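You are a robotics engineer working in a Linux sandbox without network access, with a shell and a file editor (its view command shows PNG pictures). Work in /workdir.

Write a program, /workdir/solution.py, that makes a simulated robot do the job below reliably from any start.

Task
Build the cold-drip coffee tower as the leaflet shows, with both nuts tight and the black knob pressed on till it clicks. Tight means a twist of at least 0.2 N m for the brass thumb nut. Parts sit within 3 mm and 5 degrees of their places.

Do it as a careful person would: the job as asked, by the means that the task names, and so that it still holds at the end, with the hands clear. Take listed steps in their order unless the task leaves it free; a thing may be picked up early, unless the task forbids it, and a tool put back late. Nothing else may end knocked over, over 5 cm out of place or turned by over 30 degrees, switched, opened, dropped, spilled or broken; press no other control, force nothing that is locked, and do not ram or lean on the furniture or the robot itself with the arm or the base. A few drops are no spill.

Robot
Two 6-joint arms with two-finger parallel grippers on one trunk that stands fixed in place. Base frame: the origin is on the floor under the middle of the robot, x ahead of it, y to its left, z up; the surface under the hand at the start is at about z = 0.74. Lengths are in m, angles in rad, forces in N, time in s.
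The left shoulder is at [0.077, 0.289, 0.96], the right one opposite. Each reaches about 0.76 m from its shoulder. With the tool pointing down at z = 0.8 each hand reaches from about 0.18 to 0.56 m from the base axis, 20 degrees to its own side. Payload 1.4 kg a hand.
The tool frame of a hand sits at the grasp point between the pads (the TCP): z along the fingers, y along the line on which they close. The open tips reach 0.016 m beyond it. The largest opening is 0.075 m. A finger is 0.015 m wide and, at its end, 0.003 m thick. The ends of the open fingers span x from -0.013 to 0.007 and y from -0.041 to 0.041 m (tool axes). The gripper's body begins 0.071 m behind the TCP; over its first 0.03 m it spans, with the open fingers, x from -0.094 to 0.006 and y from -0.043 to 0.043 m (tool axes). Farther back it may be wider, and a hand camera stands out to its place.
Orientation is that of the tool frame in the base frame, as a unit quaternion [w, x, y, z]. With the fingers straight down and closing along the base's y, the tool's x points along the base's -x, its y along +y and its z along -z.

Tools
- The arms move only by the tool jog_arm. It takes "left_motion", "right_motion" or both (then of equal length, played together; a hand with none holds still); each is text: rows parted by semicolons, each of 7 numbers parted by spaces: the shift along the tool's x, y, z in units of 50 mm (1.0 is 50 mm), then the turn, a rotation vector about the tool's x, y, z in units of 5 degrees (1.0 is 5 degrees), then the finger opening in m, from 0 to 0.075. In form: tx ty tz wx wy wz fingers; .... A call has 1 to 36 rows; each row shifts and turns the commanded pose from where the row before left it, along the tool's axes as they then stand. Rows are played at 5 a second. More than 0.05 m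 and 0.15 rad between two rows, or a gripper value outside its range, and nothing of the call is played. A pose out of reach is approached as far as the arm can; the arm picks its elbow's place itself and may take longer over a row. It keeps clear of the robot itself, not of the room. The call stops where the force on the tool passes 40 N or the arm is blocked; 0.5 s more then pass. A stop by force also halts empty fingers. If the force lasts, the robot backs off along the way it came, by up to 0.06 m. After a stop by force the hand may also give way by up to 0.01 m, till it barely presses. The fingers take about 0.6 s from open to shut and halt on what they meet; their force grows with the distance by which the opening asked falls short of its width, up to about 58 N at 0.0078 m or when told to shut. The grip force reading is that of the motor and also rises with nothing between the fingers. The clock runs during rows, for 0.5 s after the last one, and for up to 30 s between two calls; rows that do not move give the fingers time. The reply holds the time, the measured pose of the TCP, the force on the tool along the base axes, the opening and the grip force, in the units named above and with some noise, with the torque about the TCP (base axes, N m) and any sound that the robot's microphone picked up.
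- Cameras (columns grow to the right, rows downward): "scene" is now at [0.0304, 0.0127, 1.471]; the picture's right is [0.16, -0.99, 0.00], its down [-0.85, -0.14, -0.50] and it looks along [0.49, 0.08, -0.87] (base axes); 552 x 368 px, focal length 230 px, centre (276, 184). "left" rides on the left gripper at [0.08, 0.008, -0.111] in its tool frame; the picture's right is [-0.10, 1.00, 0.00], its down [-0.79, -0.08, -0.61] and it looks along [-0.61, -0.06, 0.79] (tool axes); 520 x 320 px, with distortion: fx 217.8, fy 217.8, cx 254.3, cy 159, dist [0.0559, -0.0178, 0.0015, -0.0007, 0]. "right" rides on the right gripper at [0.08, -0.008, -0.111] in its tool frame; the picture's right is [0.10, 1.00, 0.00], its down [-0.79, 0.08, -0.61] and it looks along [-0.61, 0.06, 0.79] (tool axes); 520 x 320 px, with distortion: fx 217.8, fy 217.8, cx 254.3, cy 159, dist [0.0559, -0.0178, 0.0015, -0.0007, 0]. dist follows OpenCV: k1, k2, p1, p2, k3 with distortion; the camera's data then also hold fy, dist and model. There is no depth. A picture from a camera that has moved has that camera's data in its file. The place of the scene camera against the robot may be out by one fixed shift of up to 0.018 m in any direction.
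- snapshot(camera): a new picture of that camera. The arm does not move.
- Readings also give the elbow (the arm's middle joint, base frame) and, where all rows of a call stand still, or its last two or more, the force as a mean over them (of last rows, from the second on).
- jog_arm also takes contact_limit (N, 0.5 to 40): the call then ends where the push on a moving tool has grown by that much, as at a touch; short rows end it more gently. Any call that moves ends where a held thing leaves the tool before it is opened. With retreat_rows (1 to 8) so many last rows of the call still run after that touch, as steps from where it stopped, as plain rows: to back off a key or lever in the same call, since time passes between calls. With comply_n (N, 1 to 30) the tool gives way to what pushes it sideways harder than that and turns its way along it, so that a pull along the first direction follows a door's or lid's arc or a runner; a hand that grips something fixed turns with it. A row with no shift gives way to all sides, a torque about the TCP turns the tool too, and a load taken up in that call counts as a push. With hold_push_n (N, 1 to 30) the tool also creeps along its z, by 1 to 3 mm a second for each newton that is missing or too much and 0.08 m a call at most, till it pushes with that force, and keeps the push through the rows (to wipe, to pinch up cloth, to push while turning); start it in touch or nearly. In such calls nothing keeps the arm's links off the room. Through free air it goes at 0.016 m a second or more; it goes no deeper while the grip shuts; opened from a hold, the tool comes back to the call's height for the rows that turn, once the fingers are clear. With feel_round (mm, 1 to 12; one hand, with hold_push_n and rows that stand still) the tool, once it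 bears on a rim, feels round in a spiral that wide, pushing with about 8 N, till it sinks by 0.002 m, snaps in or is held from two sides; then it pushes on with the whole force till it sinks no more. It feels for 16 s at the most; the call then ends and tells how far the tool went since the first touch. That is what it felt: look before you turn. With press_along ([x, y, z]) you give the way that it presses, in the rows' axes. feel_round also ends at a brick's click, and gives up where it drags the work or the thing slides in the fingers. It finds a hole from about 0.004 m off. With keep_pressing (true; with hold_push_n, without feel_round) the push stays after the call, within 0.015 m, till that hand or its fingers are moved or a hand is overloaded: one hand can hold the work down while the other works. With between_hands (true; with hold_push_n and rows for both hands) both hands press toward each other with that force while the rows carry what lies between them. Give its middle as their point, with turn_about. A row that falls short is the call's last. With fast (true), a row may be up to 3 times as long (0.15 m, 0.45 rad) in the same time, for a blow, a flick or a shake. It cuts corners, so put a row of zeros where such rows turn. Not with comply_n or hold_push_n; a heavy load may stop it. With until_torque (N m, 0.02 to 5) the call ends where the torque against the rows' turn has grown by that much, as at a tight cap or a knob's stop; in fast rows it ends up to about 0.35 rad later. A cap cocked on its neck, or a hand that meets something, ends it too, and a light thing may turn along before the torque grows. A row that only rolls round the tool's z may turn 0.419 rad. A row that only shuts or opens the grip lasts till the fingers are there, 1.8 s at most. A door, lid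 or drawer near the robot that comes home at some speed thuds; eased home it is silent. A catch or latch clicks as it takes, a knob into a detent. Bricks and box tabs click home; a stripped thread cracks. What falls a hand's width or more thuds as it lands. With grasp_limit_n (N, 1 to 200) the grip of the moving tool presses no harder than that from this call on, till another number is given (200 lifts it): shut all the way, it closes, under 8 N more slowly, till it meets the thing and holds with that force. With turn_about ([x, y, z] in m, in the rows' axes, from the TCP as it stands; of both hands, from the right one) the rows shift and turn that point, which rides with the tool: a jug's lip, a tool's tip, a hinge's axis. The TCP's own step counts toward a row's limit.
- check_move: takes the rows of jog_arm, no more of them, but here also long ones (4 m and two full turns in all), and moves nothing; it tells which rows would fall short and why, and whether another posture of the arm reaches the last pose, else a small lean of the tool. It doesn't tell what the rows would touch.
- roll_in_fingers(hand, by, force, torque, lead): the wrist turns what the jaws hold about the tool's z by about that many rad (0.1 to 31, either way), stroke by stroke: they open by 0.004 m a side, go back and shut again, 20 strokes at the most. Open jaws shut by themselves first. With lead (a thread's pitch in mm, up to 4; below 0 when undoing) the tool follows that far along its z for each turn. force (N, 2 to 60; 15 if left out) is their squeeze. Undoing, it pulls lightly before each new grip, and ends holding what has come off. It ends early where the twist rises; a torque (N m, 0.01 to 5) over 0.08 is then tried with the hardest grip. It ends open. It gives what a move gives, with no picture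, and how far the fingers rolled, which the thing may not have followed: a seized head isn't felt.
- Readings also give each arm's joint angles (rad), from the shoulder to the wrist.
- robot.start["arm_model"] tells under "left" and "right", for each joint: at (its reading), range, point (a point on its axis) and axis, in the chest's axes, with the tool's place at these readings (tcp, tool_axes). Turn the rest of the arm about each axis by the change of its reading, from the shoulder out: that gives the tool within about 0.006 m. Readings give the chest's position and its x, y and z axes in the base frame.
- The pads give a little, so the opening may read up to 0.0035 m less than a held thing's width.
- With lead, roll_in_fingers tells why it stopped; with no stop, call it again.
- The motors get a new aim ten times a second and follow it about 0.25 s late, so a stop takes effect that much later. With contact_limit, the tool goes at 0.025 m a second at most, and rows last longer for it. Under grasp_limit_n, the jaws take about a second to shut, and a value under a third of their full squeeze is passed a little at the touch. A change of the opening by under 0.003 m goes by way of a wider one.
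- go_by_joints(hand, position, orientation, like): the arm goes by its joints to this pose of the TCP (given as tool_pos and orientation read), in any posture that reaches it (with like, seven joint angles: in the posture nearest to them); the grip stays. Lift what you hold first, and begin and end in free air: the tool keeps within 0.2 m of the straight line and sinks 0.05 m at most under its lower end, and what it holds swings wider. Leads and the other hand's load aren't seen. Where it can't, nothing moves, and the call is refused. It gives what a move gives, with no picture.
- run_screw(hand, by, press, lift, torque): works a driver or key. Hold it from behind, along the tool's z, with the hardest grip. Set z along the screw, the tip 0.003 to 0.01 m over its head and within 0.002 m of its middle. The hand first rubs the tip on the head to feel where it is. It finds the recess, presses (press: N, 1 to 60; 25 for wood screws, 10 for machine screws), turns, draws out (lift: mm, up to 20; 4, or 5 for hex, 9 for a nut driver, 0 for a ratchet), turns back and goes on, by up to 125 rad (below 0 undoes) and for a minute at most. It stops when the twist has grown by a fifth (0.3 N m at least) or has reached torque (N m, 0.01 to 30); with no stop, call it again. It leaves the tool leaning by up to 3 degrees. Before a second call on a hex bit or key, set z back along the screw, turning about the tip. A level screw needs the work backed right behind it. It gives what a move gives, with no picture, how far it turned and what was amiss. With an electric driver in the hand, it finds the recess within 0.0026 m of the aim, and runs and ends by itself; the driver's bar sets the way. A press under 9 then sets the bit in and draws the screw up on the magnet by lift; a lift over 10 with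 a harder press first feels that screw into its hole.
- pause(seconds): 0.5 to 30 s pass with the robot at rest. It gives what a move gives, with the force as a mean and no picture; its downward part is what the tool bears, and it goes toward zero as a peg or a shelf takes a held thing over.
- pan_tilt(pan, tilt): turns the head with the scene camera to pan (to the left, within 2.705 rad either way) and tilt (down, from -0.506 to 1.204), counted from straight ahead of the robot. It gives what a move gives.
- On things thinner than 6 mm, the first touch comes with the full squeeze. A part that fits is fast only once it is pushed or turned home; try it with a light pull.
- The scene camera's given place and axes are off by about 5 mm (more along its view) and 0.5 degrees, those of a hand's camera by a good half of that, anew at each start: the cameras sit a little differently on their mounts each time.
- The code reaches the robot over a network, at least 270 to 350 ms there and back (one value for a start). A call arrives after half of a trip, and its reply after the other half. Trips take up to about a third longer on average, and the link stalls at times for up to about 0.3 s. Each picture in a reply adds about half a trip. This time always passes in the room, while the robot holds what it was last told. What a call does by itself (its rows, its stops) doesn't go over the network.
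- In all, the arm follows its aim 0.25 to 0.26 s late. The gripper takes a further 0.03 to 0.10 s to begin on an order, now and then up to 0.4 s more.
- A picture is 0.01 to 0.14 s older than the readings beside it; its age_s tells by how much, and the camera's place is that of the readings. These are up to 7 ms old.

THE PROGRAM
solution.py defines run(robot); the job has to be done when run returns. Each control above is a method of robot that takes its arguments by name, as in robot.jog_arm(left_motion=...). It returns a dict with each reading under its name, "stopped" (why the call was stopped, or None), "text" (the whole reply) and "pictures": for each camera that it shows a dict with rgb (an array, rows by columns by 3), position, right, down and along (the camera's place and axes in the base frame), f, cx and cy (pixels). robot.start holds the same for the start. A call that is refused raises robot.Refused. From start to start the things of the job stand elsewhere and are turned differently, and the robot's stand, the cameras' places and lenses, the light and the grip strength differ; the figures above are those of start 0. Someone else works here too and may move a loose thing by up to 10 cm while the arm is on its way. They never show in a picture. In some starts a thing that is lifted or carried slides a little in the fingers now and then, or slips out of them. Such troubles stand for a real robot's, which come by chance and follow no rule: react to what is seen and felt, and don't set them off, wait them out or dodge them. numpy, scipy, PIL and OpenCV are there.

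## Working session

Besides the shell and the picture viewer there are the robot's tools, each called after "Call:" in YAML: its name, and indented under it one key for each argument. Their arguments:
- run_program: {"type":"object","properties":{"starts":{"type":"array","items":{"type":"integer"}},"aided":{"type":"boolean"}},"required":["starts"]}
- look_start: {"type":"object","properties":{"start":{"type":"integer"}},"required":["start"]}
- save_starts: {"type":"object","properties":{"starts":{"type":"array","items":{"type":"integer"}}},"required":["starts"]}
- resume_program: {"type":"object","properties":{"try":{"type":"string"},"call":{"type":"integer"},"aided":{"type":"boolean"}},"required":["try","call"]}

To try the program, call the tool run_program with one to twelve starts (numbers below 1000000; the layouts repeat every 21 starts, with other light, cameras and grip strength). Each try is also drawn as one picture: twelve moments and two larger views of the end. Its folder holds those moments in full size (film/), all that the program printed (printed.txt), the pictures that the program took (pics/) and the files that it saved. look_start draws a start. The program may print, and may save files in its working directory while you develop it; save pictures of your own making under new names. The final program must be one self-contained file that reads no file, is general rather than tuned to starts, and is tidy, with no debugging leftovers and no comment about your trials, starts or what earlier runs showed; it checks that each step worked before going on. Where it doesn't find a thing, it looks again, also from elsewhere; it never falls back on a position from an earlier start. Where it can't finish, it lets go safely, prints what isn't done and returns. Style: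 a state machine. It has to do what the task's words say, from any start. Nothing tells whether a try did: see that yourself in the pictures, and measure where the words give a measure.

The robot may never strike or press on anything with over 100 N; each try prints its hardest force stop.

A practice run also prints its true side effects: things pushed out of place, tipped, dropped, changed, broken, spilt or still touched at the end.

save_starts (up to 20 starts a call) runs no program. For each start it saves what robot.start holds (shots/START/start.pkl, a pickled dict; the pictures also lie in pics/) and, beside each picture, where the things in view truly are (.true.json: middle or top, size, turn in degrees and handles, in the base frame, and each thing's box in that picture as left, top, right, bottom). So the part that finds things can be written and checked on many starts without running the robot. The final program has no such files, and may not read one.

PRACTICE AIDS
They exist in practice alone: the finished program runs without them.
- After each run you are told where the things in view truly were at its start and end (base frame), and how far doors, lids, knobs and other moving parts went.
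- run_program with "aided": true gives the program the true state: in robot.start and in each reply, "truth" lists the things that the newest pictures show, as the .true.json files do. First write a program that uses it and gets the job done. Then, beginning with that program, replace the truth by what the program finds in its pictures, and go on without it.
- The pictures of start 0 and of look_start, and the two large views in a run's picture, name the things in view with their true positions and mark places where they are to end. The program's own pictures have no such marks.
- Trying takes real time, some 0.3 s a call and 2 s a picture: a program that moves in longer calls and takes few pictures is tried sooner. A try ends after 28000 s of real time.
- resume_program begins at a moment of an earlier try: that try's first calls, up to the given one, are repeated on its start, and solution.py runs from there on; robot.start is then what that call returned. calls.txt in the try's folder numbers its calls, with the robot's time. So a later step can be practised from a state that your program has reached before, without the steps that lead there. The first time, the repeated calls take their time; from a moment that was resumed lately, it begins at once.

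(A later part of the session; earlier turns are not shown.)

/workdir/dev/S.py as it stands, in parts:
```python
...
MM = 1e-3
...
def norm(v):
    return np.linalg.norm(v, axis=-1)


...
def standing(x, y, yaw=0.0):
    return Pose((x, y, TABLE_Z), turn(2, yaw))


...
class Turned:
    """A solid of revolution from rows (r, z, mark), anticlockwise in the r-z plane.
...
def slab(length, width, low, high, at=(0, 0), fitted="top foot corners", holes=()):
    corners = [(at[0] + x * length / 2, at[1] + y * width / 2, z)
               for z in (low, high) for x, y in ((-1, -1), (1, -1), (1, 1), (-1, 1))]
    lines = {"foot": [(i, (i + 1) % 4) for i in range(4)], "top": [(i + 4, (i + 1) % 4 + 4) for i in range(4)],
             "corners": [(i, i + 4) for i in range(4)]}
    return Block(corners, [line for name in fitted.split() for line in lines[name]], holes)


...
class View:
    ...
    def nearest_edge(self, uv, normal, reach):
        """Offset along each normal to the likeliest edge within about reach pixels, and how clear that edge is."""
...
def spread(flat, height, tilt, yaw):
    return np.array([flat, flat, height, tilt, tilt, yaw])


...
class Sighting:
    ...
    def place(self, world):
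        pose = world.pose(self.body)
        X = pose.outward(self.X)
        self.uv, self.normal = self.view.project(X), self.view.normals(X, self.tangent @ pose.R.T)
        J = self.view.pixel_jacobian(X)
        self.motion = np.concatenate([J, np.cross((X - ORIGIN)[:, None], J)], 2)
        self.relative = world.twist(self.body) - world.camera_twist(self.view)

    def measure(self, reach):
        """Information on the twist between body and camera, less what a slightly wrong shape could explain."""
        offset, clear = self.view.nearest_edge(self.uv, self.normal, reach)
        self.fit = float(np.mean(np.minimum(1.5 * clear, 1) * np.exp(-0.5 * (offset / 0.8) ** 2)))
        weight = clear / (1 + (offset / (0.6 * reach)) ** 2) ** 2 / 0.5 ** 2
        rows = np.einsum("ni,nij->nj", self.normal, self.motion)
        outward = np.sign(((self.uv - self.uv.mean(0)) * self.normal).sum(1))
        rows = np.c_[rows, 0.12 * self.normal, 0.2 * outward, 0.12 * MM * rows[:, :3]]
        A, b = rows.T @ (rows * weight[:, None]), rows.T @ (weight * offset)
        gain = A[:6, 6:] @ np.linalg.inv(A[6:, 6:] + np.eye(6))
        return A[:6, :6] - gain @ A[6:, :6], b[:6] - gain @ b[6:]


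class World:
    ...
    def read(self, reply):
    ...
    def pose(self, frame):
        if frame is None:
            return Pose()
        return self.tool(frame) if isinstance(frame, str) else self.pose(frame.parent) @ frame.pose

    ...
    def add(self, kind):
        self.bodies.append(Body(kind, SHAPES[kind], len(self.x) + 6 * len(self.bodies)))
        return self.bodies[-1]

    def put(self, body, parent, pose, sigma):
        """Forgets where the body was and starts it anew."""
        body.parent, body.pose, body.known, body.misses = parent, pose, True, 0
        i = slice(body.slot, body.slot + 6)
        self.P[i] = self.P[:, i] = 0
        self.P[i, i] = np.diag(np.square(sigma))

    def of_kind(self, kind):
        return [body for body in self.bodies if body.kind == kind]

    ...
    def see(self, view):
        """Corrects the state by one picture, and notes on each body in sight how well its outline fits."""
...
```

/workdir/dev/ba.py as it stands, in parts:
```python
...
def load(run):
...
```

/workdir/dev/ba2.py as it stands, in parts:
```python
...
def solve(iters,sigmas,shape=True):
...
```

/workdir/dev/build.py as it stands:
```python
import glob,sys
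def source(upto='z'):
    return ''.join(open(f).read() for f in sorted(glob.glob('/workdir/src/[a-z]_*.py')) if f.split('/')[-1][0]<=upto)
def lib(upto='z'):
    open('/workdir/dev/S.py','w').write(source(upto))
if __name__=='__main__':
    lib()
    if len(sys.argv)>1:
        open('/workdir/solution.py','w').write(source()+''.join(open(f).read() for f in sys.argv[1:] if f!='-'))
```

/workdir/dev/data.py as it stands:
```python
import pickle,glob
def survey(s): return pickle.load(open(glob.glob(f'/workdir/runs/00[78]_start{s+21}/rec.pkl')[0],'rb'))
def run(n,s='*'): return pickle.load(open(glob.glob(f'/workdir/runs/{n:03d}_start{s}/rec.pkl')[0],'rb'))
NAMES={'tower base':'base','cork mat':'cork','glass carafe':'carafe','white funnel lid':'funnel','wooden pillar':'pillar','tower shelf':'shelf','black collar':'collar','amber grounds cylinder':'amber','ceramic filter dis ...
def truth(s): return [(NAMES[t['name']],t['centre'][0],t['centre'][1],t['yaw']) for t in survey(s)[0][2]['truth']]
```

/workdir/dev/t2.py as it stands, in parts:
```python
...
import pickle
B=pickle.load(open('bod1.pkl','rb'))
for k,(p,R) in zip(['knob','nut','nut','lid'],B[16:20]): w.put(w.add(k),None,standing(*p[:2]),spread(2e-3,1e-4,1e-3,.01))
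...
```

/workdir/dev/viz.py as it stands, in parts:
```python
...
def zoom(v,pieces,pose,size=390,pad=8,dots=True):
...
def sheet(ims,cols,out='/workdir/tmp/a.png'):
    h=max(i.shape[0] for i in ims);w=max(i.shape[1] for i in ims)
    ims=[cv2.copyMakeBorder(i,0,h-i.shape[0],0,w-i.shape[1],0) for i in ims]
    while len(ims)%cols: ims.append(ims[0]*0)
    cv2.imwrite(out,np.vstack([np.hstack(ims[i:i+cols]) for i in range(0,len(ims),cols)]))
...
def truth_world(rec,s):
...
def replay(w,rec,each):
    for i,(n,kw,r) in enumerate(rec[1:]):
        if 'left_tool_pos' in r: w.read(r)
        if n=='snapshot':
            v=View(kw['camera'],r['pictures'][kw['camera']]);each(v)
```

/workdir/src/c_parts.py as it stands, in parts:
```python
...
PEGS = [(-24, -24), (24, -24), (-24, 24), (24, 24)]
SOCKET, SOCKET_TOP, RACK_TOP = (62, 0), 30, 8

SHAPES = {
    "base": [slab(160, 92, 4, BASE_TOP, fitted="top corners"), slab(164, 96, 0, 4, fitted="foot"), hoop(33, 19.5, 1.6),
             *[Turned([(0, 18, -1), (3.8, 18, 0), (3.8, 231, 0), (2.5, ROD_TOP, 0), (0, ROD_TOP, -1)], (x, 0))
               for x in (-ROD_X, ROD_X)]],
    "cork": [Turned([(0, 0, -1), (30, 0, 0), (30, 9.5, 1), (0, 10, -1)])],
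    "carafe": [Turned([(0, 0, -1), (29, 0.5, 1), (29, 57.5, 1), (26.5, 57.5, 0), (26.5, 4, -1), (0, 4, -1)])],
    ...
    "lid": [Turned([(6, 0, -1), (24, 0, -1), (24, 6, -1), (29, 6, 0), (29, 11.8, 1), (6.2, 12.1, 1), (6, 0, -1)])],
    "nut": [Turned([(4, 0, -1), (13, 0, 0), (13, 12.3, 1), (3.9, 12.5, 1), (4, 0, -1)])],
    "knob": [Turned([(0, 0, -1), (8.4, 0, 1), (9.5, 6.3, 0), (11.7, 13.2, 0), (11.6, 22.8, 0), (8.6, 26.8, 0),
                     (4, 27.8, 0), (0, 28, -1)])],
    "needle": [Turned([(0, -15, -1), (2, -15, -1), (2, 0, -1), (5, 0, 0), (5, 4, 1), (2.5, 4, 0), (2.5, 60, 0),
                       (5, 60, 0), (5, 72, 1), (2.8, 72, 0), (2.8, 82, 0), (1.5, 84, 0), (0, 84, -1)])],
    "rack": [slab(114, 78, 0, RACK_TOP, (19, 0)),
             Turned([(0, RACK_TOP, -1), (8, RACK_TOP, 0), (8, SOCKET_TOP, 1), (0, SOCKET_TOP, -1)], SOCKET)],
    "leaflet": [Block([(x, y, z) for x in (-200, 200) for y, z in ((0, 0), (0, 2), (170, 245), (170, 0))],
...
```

View /workdir/tmp/a.png

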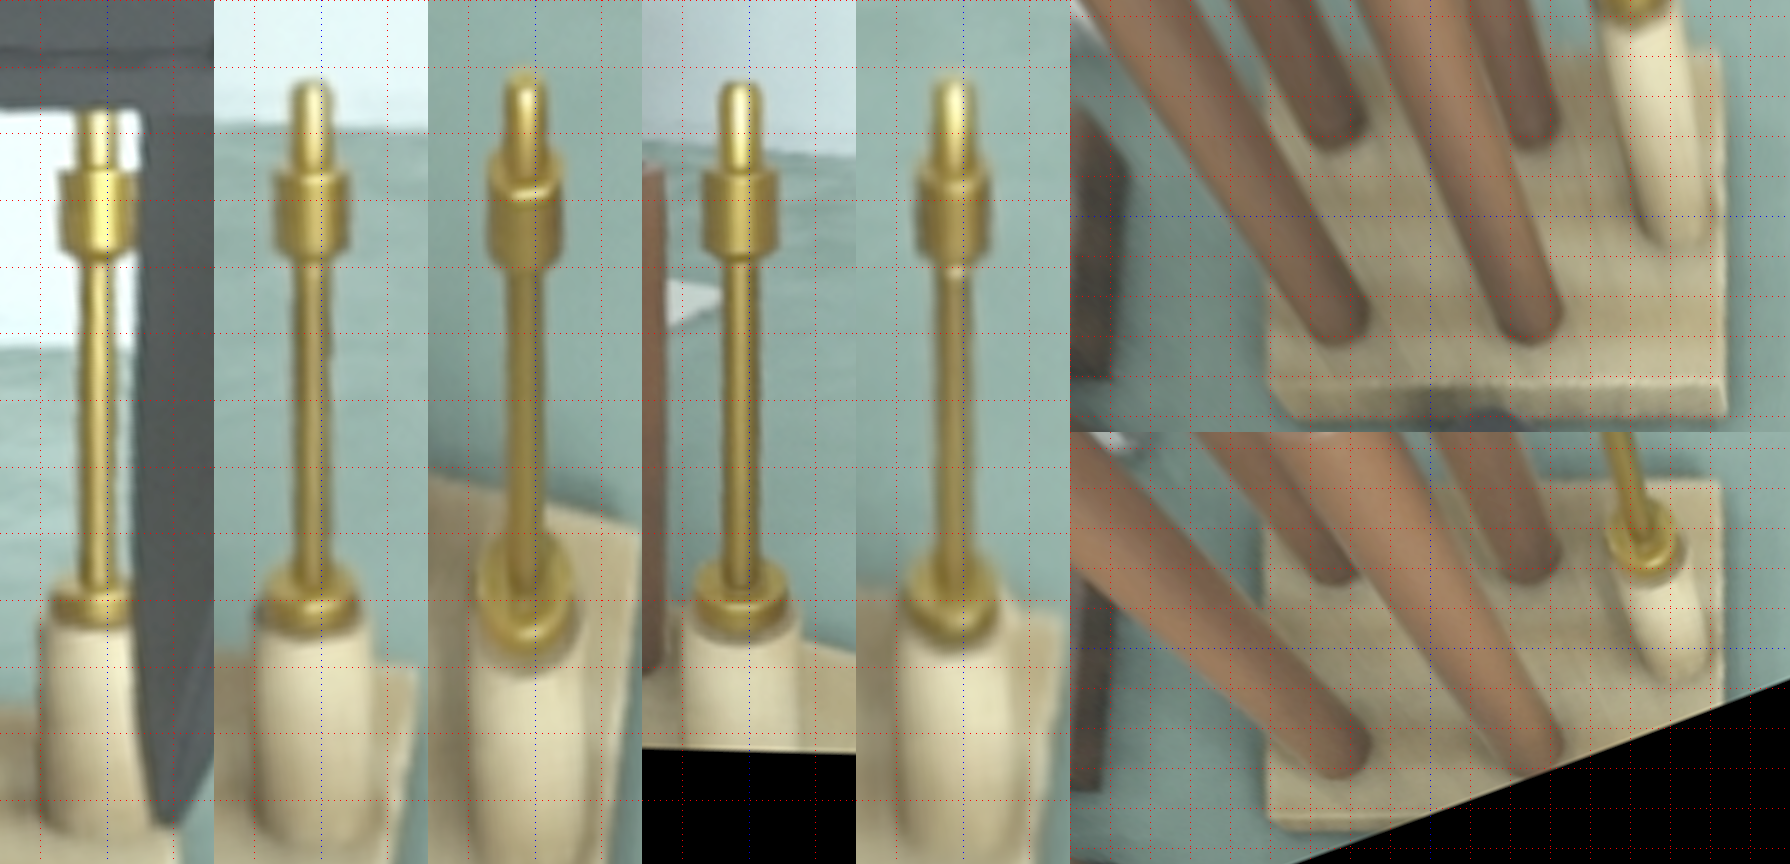

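```bash
cd /workdir/src; python3 - <<'E'
s=open('c_parts.py').read()
s=s.replace("= (62, 0), 30, 8","= (60.7, 0), 38, 8").replace("slab(114, 78, 0, RACK_TOP, (19, 0))","slab(114.5, 84, 0, RACK_TOP, (16.2, 0))").replace("(8, RACK_TOP, 0), (8, SOCKET_TOP, 1)","(8.5, RACK_TOP, 0), (8.5, SOCKET_TOP, 0)")
a=s.index('    "needle"');b=s.index('    "rack"')
s=s[:a]+'''    "needle": [Turned([(0, -25, -1), (2.5, -25, -1), (2.5, 0, -1), (7, 0, 0), (7, 4.5, 1), (2.9, 4.5, 0), (2.9, 54.5, 0),
                       (5.6, 54.5, 0), (5.6, 66, 1), (3, 66, 0), (3, 78, 0), (1.8, 80, 0), (0, 80, -1)])],
'''+s[b:]
s=s.replace("(13, 0, 0), (13, 12.3, 1)","(13, 1.5, 0), (13, 12.3, 1)")
open('c_parts.py','w').write(s)
E
cd ../dev; python3 build.py; cat > shp.py <<'E'
from viz import *
import sys
acc={}
def basis(pc,X):
    """displacement of each point for each parameter: (n,3,k)"""
    if isinstance(pc,Turned):
        L=X-pc.at;r=np.hypot(L[:,0],L[:,1]);u=L*[1,1,0]/r[:,None];P=np.c_[r,L[:,2]]
        d=np.diff(pc.v,axis=0);t=np.clip(((P[:,None]-pc.v[:-1])*d).sum(2)/(d*d).sum(1),0,1);dist=norm(P[:,None]-pc.v[:-1]-t[...,None]*d)
        j=dist.argmin(1);i=np.arange(len(X));s=t[i,j];B=np.zeros((len(X),3,2*len(pc.v)+1))
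        for jj,ww in ((j,1-s),(j+1,s)): B[i,:,2*jj]+=u*ww[:,None];B[i,2,2*jj+1]+=ww
        B[:,0,-1]=np.sign(pc.at[0]);return B,dist.min(1)<1e-5
    lo,hi=pc.v.min(0),pc.v.max(0);f=(X-lo)/(hi-lo);B=np.zeros((len(X),3,6))
    for a in range(3): B[:,a,2*a]=1-f[:,a];B[:,a,2*a+1]=f[:,a]
    return B,abs((X@pc.planes[:,:3].T+pc.planes[:,3]).max(1))<1e-5
def gather(w,v,res,maxd=.33):
    for b,s in res.items():
        if b.kind=='finger' or s.fit<.35 or norm(w.pose(b).p-v.pose.p)>(maxd if b.kind not in('base','leaflet') else .9 if b.kind=='leaflet' else .4): continue
        s.place(w);off,cl=v.nearest_edge(s.uv,s.normal,1.2);G=np.einsum('ni,nij->nj',s.normal,s.motion[:,:,:3])@w.pose(b).R
        wt=cl/(1+(off/.7)**2)/.25
        for k,pc in enumerate(b.pieces):
            B,on=basis(pc,s.X)
            if on.any(): acc.setdefault((b.kind,k),[]).append((np.einsum('ni,nik->nk',G,B)[on]*MM,off[on],wt[on]))
def report(kinds=None):
    for (kind,k),L in sorted(acc.items()):
        if kinds and kind not in kinds: continue
        J,off,wt=(np.concatenate(z) for z in zip(*L));x=np.zeros(J.shape[1])
        A=J.T@(J*wt[:,None])+np.eye(len(x))/.5**2;x=np.linalg.solve(A,J.T@(wt*off));sd=np.sqrt(np.diag(np.linalg.inv(A)));pc=SHAPES[kind][k]
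        f=lambda v,d,s:'%.1f'%v+('%+.1f'%d if s<.2 and abs(d)>.1 else '?' if s>=.2 else '')
        if isinstance(pc,Turned): print(kind,f(abs(pc.at[0])*1e3,x[-1],sd[-1]) if pc.at[0] else '',' '.join('(%s,%s)'%(f(v[0]*1e3,x[2*j],sd[2*j]),f(v[1]*1e3,x[2*j+1],sd[2*j+1])) for j,v in enumerate(pc.v) if pc.mark[j]>=0),'res %.2f'%np.median(abs(off[wt>0])))
        else: print(kind,[f(v,d,s) for v,d,s in zip(np.c_[pc.v.min(0),pc.v.max(0)].ravel()*1e3,x,sd)],'res %.2f'%np.median(abs(off[wt>0])))
if __name__=='__main__':
    B=pickle.load(open('bod1.pkl','rb'));keep=[]
    for n in (5,4):
        rec=data.run(n);w=truth_world(rec,0);V=[]
        for k,(p,R) in zip(['knob','nut','nut','lid'],B[16:20]): w.put(w.add(k),None,standing(*p[:2]),spread(2e-3,1e-4,1e-3,.01))
        def each(v):
            if len(V)<35:
                res=w.see(v);gather(w,v,res);V.append(1)
                if n==5 and len(V) in(14,18,27,32): keep.append(zoom(v,SHAPES['base'],w.pose(w.of_kind('base')[0]),700))
        replay(w,rec,each)
    for s in range(6):
        rec=data.survey(s);w=truth_world(rec,s);replay(w,rec,lambda v:gather(w,v,w.see(v)))
    report();sheet(keep,2)
E
python3 shp.py
```

```text
amber  (12.0?,0.0?) (26.0,17.0+0.5) (26.0,65.5) (23.7,65.5-0.2) res 0.38
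base ['-80.0+0.8', '80.0-0.3', '-46.0', '46.0+0.4', '4.0?', '18.0-0.3'] res 0.52
base ['-82.0', '82.0-1.1', '-48.0+0.7', '48.0?', '0.0-0.6', '4.0?'] res 1.21
base  (34.1,18.4-0.5) (34.6,19.5?) (34.1-0.2,20.6) (33.0?,21.1+0.5) (31.9+1.1,20.6+1.1) (31.4,19.5?) (31.9?,18.4+0.3) res 0.89
base 60.0 (3.8+0.2,18.0?) (3.8,231.0?) (2.5?,234.0) res 0.58
base 60.0+0.2 (3.8,18.0?) (3.8+0.1,231.0?) (2.5?,234.0?) res 0.50
carafe  (29.0,0.5+0.5) (29.0,57.5) (26.5+0.1,57.5-0.2) res 0.40
collar  (24.8,8.0-0.2) (24.8,15.5) (16.6,15.8+0.2) res 0.34
cork  (30.0-0.2,0.0-0.7) (30.0-0.2,9.5-0.3) res 0.49
dish  (25.7,5.0+0.3) (26.0,13.5-0.1) (8.7,2.7) res 0.16
filter  (21.4-0.4,0.0?) (21.4,5.0+0.3) (5.5+0.4,31.0?) (6.0+0.1,42.5-0.3) res 0.29
flask  (12.0?,0.0?) (29.0,17.0+0.2) (29.0-0.2,77.5+0.2) (26.8,77.5) res 0.35
funnel  (28.7,6.0+0.2) (29.0,14.5) (7.7,3.3+0.3) res 0.16
knob  (8.4,0.0-0.2) (9.5,6.3?) (11.7,13.2?) (11.6,22.8?) (8.6?,26.8?) (4.0?,27.8?) res 0.16
lid  (29.0-0.2,6.0-0.8) (29.0,11.8) (6.2+0.1,12.1+0.1) res 0.28
needle  (7.0?,0.0?) (7.0,4.5-0.1) (2.9+0.2,4.5?) (2.9,54.5?) (5.6,54.5+0.4) (5.6,66.0) (3.0+0.3,66.0?) (3.0+0.5,78.0?) (1.8?,80.0) res 0.23
nut  (13.0-0.1,1.5+0.2) (13.0+0.1,12.3) (3.9+0.1,12.5) res 0.26
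pillar  (8.8-0.1,0.0?) (8.8,89.5) (4.6,89.8) res 0.20
rack ['-41.0-0.4', '73.5-0.2', '-42.0+0.2', '42.0+0.7', '0.0+1.2', '8.0-0.7'] res 0.53
rack 60.7 (8.5+0.1,8.0?) (8.5,38.0?) res 0.57
shelf ['-76.0', '76.0', '-29.0-0.2', '29.0+0.2', '0.0+0.4', '9.8'] res 0.20
shelf  (19.2+0.1,9.8) res 0.21
shelf 60.0 (4.5,9.8) res 0.18
shelf 60.0+0.2 (4.5,9.8+0.1) res 0.19
```

View /workdir/tmp/a.png

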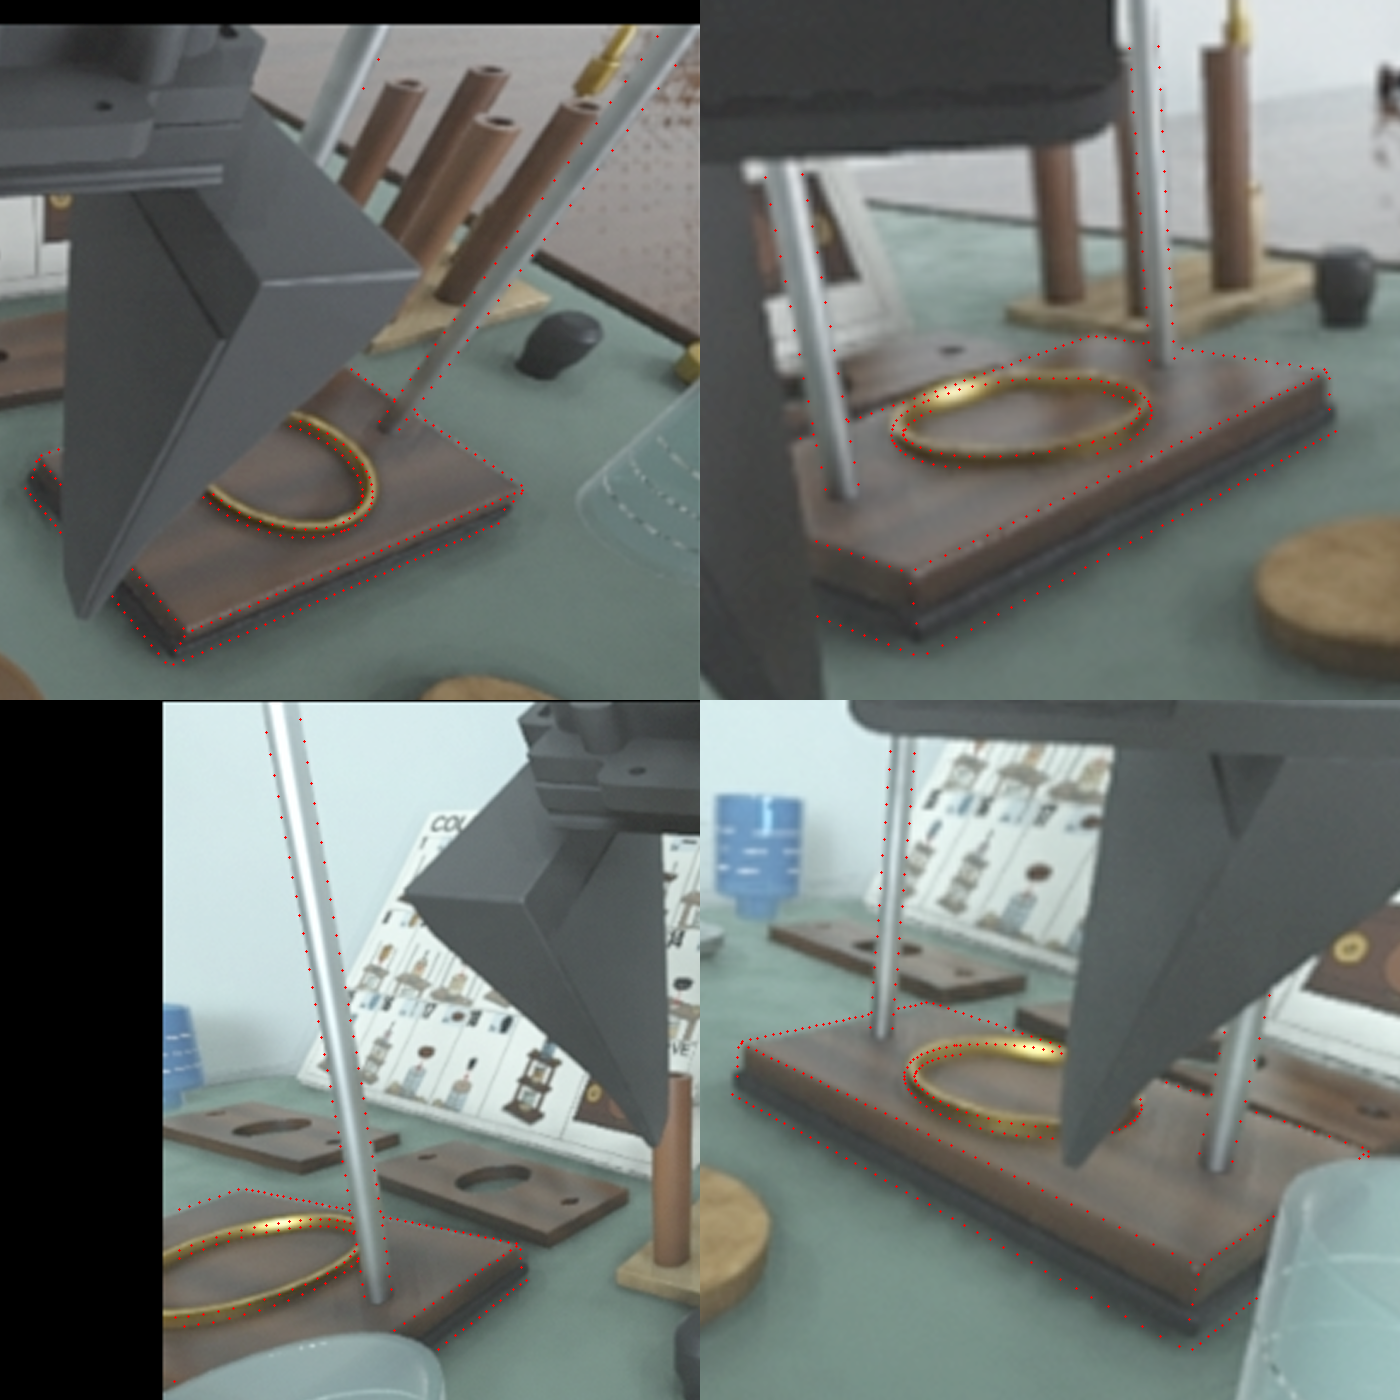

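```bash
cd /workdir; ls -la . src dev runs; wc -l src/*.py
```

```text
.:
total 44
drwxr-xr-x  9 agent agent 4096 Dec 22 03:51 .
drwxr-xr-x 22 root  root  4096 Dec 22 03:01 ..
drwxr-xr-x  2 agent agent 4096 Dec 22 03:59 dev
drwxr-xr-x  2 agent agent 4096 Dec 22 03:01 pics
drwxr-xr-x 29 agent agent 4096 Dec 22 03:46 runs
drwxr-xr-x 22 agent agent 4096 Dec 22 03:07 shots
-rw-r--r--  1 agent agent 5156 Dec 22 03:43 solution.py
drwxr-xr-x  2 agent agent 4096 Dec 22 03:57 src
drwxr-xr-x  3 agent agent 4096 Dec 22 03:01 start0
drwxr-xr-x  2 agent agent 4096 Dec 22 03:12 tmp

dev:
total 252
drwxr-xr-x 2 agent agent  4096 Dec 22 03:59 .
drwxr-xr-x 9 agent agent  4096 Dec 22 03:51 ..
-rw-r--r-- 1 agent agent 42322 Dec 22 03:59 S.py
-rw-r--r-- 1 agent agent   575 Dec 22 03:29 an1.py
-rw-r--r-- 1 agent agent  2352 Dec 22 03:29 an2.py
-rw-r--r-- 1 agent agent   688 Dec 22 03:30 an3.py
-rw-r--r-- 1 agent agent  1265 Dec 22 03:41 an4.py
-rw-r--r-- 1 agent agent  2805 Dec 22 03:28 ba.py
-rw-r--r-- 1 agent agent  5783 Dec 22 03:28 ba2.py
-rw-r--r-- 1 agent agent  3710 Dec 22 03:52 bod1.pkl
-rw-r--r-- 1 agent agent   401 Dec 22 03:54 build.py
-rw-r--r-- 1 agent agent 11482 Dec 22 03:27 cams0.pkl
-rw-r--r-- 1 agent agent 11516 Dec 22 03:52 cams1.pkl
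-rw-r--r-- 1 agent agent   670 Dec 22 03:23 crop.py
-rw-r--r-- 1 agent agent   628 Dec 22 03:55 data.py
-rw-r--r-- 1 agent agent  1509 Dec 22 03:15 e1.py
-rw-r--r-- 1 agent agent  1842 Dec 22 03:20 e2.py
-rw-r--r-- 1 agent agent  2036 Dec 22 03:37 e3.py
-rw-r--r-- 1 agent agent  1300 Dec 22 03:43 e4.py
-rw-r--r-- 1 agent agent  4131 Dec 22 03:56 fing.py
-rw-r--r-- 1 agent agent  8868 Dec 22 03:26 geo.py
-rw-r--r-- 1 agent agent  2730 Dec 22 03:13 kin.py
-rwxr-xr-x 1 agent agent   168 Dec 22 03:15 mk.sh
-rw-r--r-- 1 agent agent  1364 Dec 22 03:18 ov0.py
-rw-r--r-- 1 agent agent 52632 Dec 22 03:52 poses.pkl
-rw-r--r-- 1 agent agent  2297 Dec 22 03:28 shapes0.py
-rw-r--r-- 1 agent agent  2870 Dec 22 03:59 shp.py
-rw-r--r-- 1 agent agent   521 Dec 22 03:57 t1.py
-rw-r--r-- 1 agent agent  1701 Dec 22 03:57 t2.py
-rw-r--r-- 1 agent agent   695 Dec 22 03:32 top.py
-rw-r--r-- 1 agent agent  1968 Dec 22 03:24 tri.py
-rw-r--r-- 1 agent agent  3244 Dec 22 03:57 viz.py
-rw-r--r-- 1 agent agent  1846 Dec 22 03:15 xlib.py

runs:
total 116
drwxr-xr-x 29 agent agent 4096 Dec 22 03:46 .
drwxr-xr-x  9 agent agent 4096 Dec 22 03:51 ..
drwxr-xr-x  3 agent agent 4096 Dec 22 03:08 002_start1
drwxr-xr-x  4 agent agent 4096 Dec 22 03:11 003_start0
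drwxr-xr-x  4 agent agent 4096 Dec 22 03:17 004_start0
drwxr-xr-x  4 agent agent 4096 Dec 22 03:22 005_start0
drwxr-xr-x  4 agent agent 4096 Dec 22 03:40 006_start0
drwxr-xr-x  4 agent agent 4096 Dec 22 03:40 006_start1
drwxr-xr-x  4 agent agent 4096 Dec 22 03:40 006_start2
drwxr-xr-x  4 agent agent 4096 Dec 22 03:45 007_start21
drwxr-xr-x  4 agent agent 4096 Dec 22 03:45 007_start22
drwxr-xr-x  4 agent agent 4096 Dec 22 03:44 007_start23
drwxr-xr-x  4 agent agent 4096 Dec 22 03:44 007_start24
drwxr-xr-x  4 agent agent 4096 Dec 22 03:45 007_start25
drwxr-xr-x  4 agent agent 4096 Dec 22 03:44 007_start26
drwxr-xr-x  4 agent agent 4096 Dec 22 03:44 007_start27
drwxr-xr-x  4 agent agent 4096 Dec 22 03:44 007_start28
drwxr-xr-x  4 agent agent 4096 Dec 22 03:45 007_start29
drwxr-xr-x  4 agent agent 4096 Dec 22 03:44 007_start30
drwxr-xr-x  4 agent agent 4096 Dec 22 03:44 007_start31
drwxr-xr-x  4 agent agent 4096 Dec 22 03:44 007_start32
drwxr-xr-x  4 agent agent 4096 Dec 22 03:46 008_start33
drwxr-xr-x  4 agent agent 4096 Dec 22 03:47 008_start34
drwxr-xr-x  4 agent agent 4096 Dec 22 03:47 008_start35
drwxr-xr-x  4 agent agent 4096 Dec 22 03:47 008_start36
drwxr-xr-x  4 agent agent 4096 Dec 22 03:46 008_start37
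drwxr-xr-x  4 agent agent 4096 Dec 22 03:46 008_start38
drwxr-xr-x  4 agent agent 4096 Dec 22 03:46 008_start39
drwxr-xr-x  4 agent agent 4096 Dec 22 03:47 008_start40

src:
total 60
drwxr-xr-x 2 agent agent  4096 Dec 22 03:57 .
drwxr-xr-x 9 agent agent  4096 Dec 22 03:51 ..
-rw-r--r-- 1 agent agent  6116 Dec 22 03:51 a_math.py
-rw-r--r-- 1 agent agent  9783 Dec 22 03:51 b_shapes.py
-rw-r--r-- 1 agent agent  4998 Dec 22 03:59 c_parts.py
-rw-r--r-- 1 agent agent  6348 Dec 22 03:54 d_view.py
-rw-r--r-- 1 agent agent 15077 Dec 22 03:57 e_world.py
  178 src/a_math.py
  199 src/b_shapes.py
   82 src/c_parts.py
  117 src/d_view.py
  320 src/e_world.py
  896 total
```

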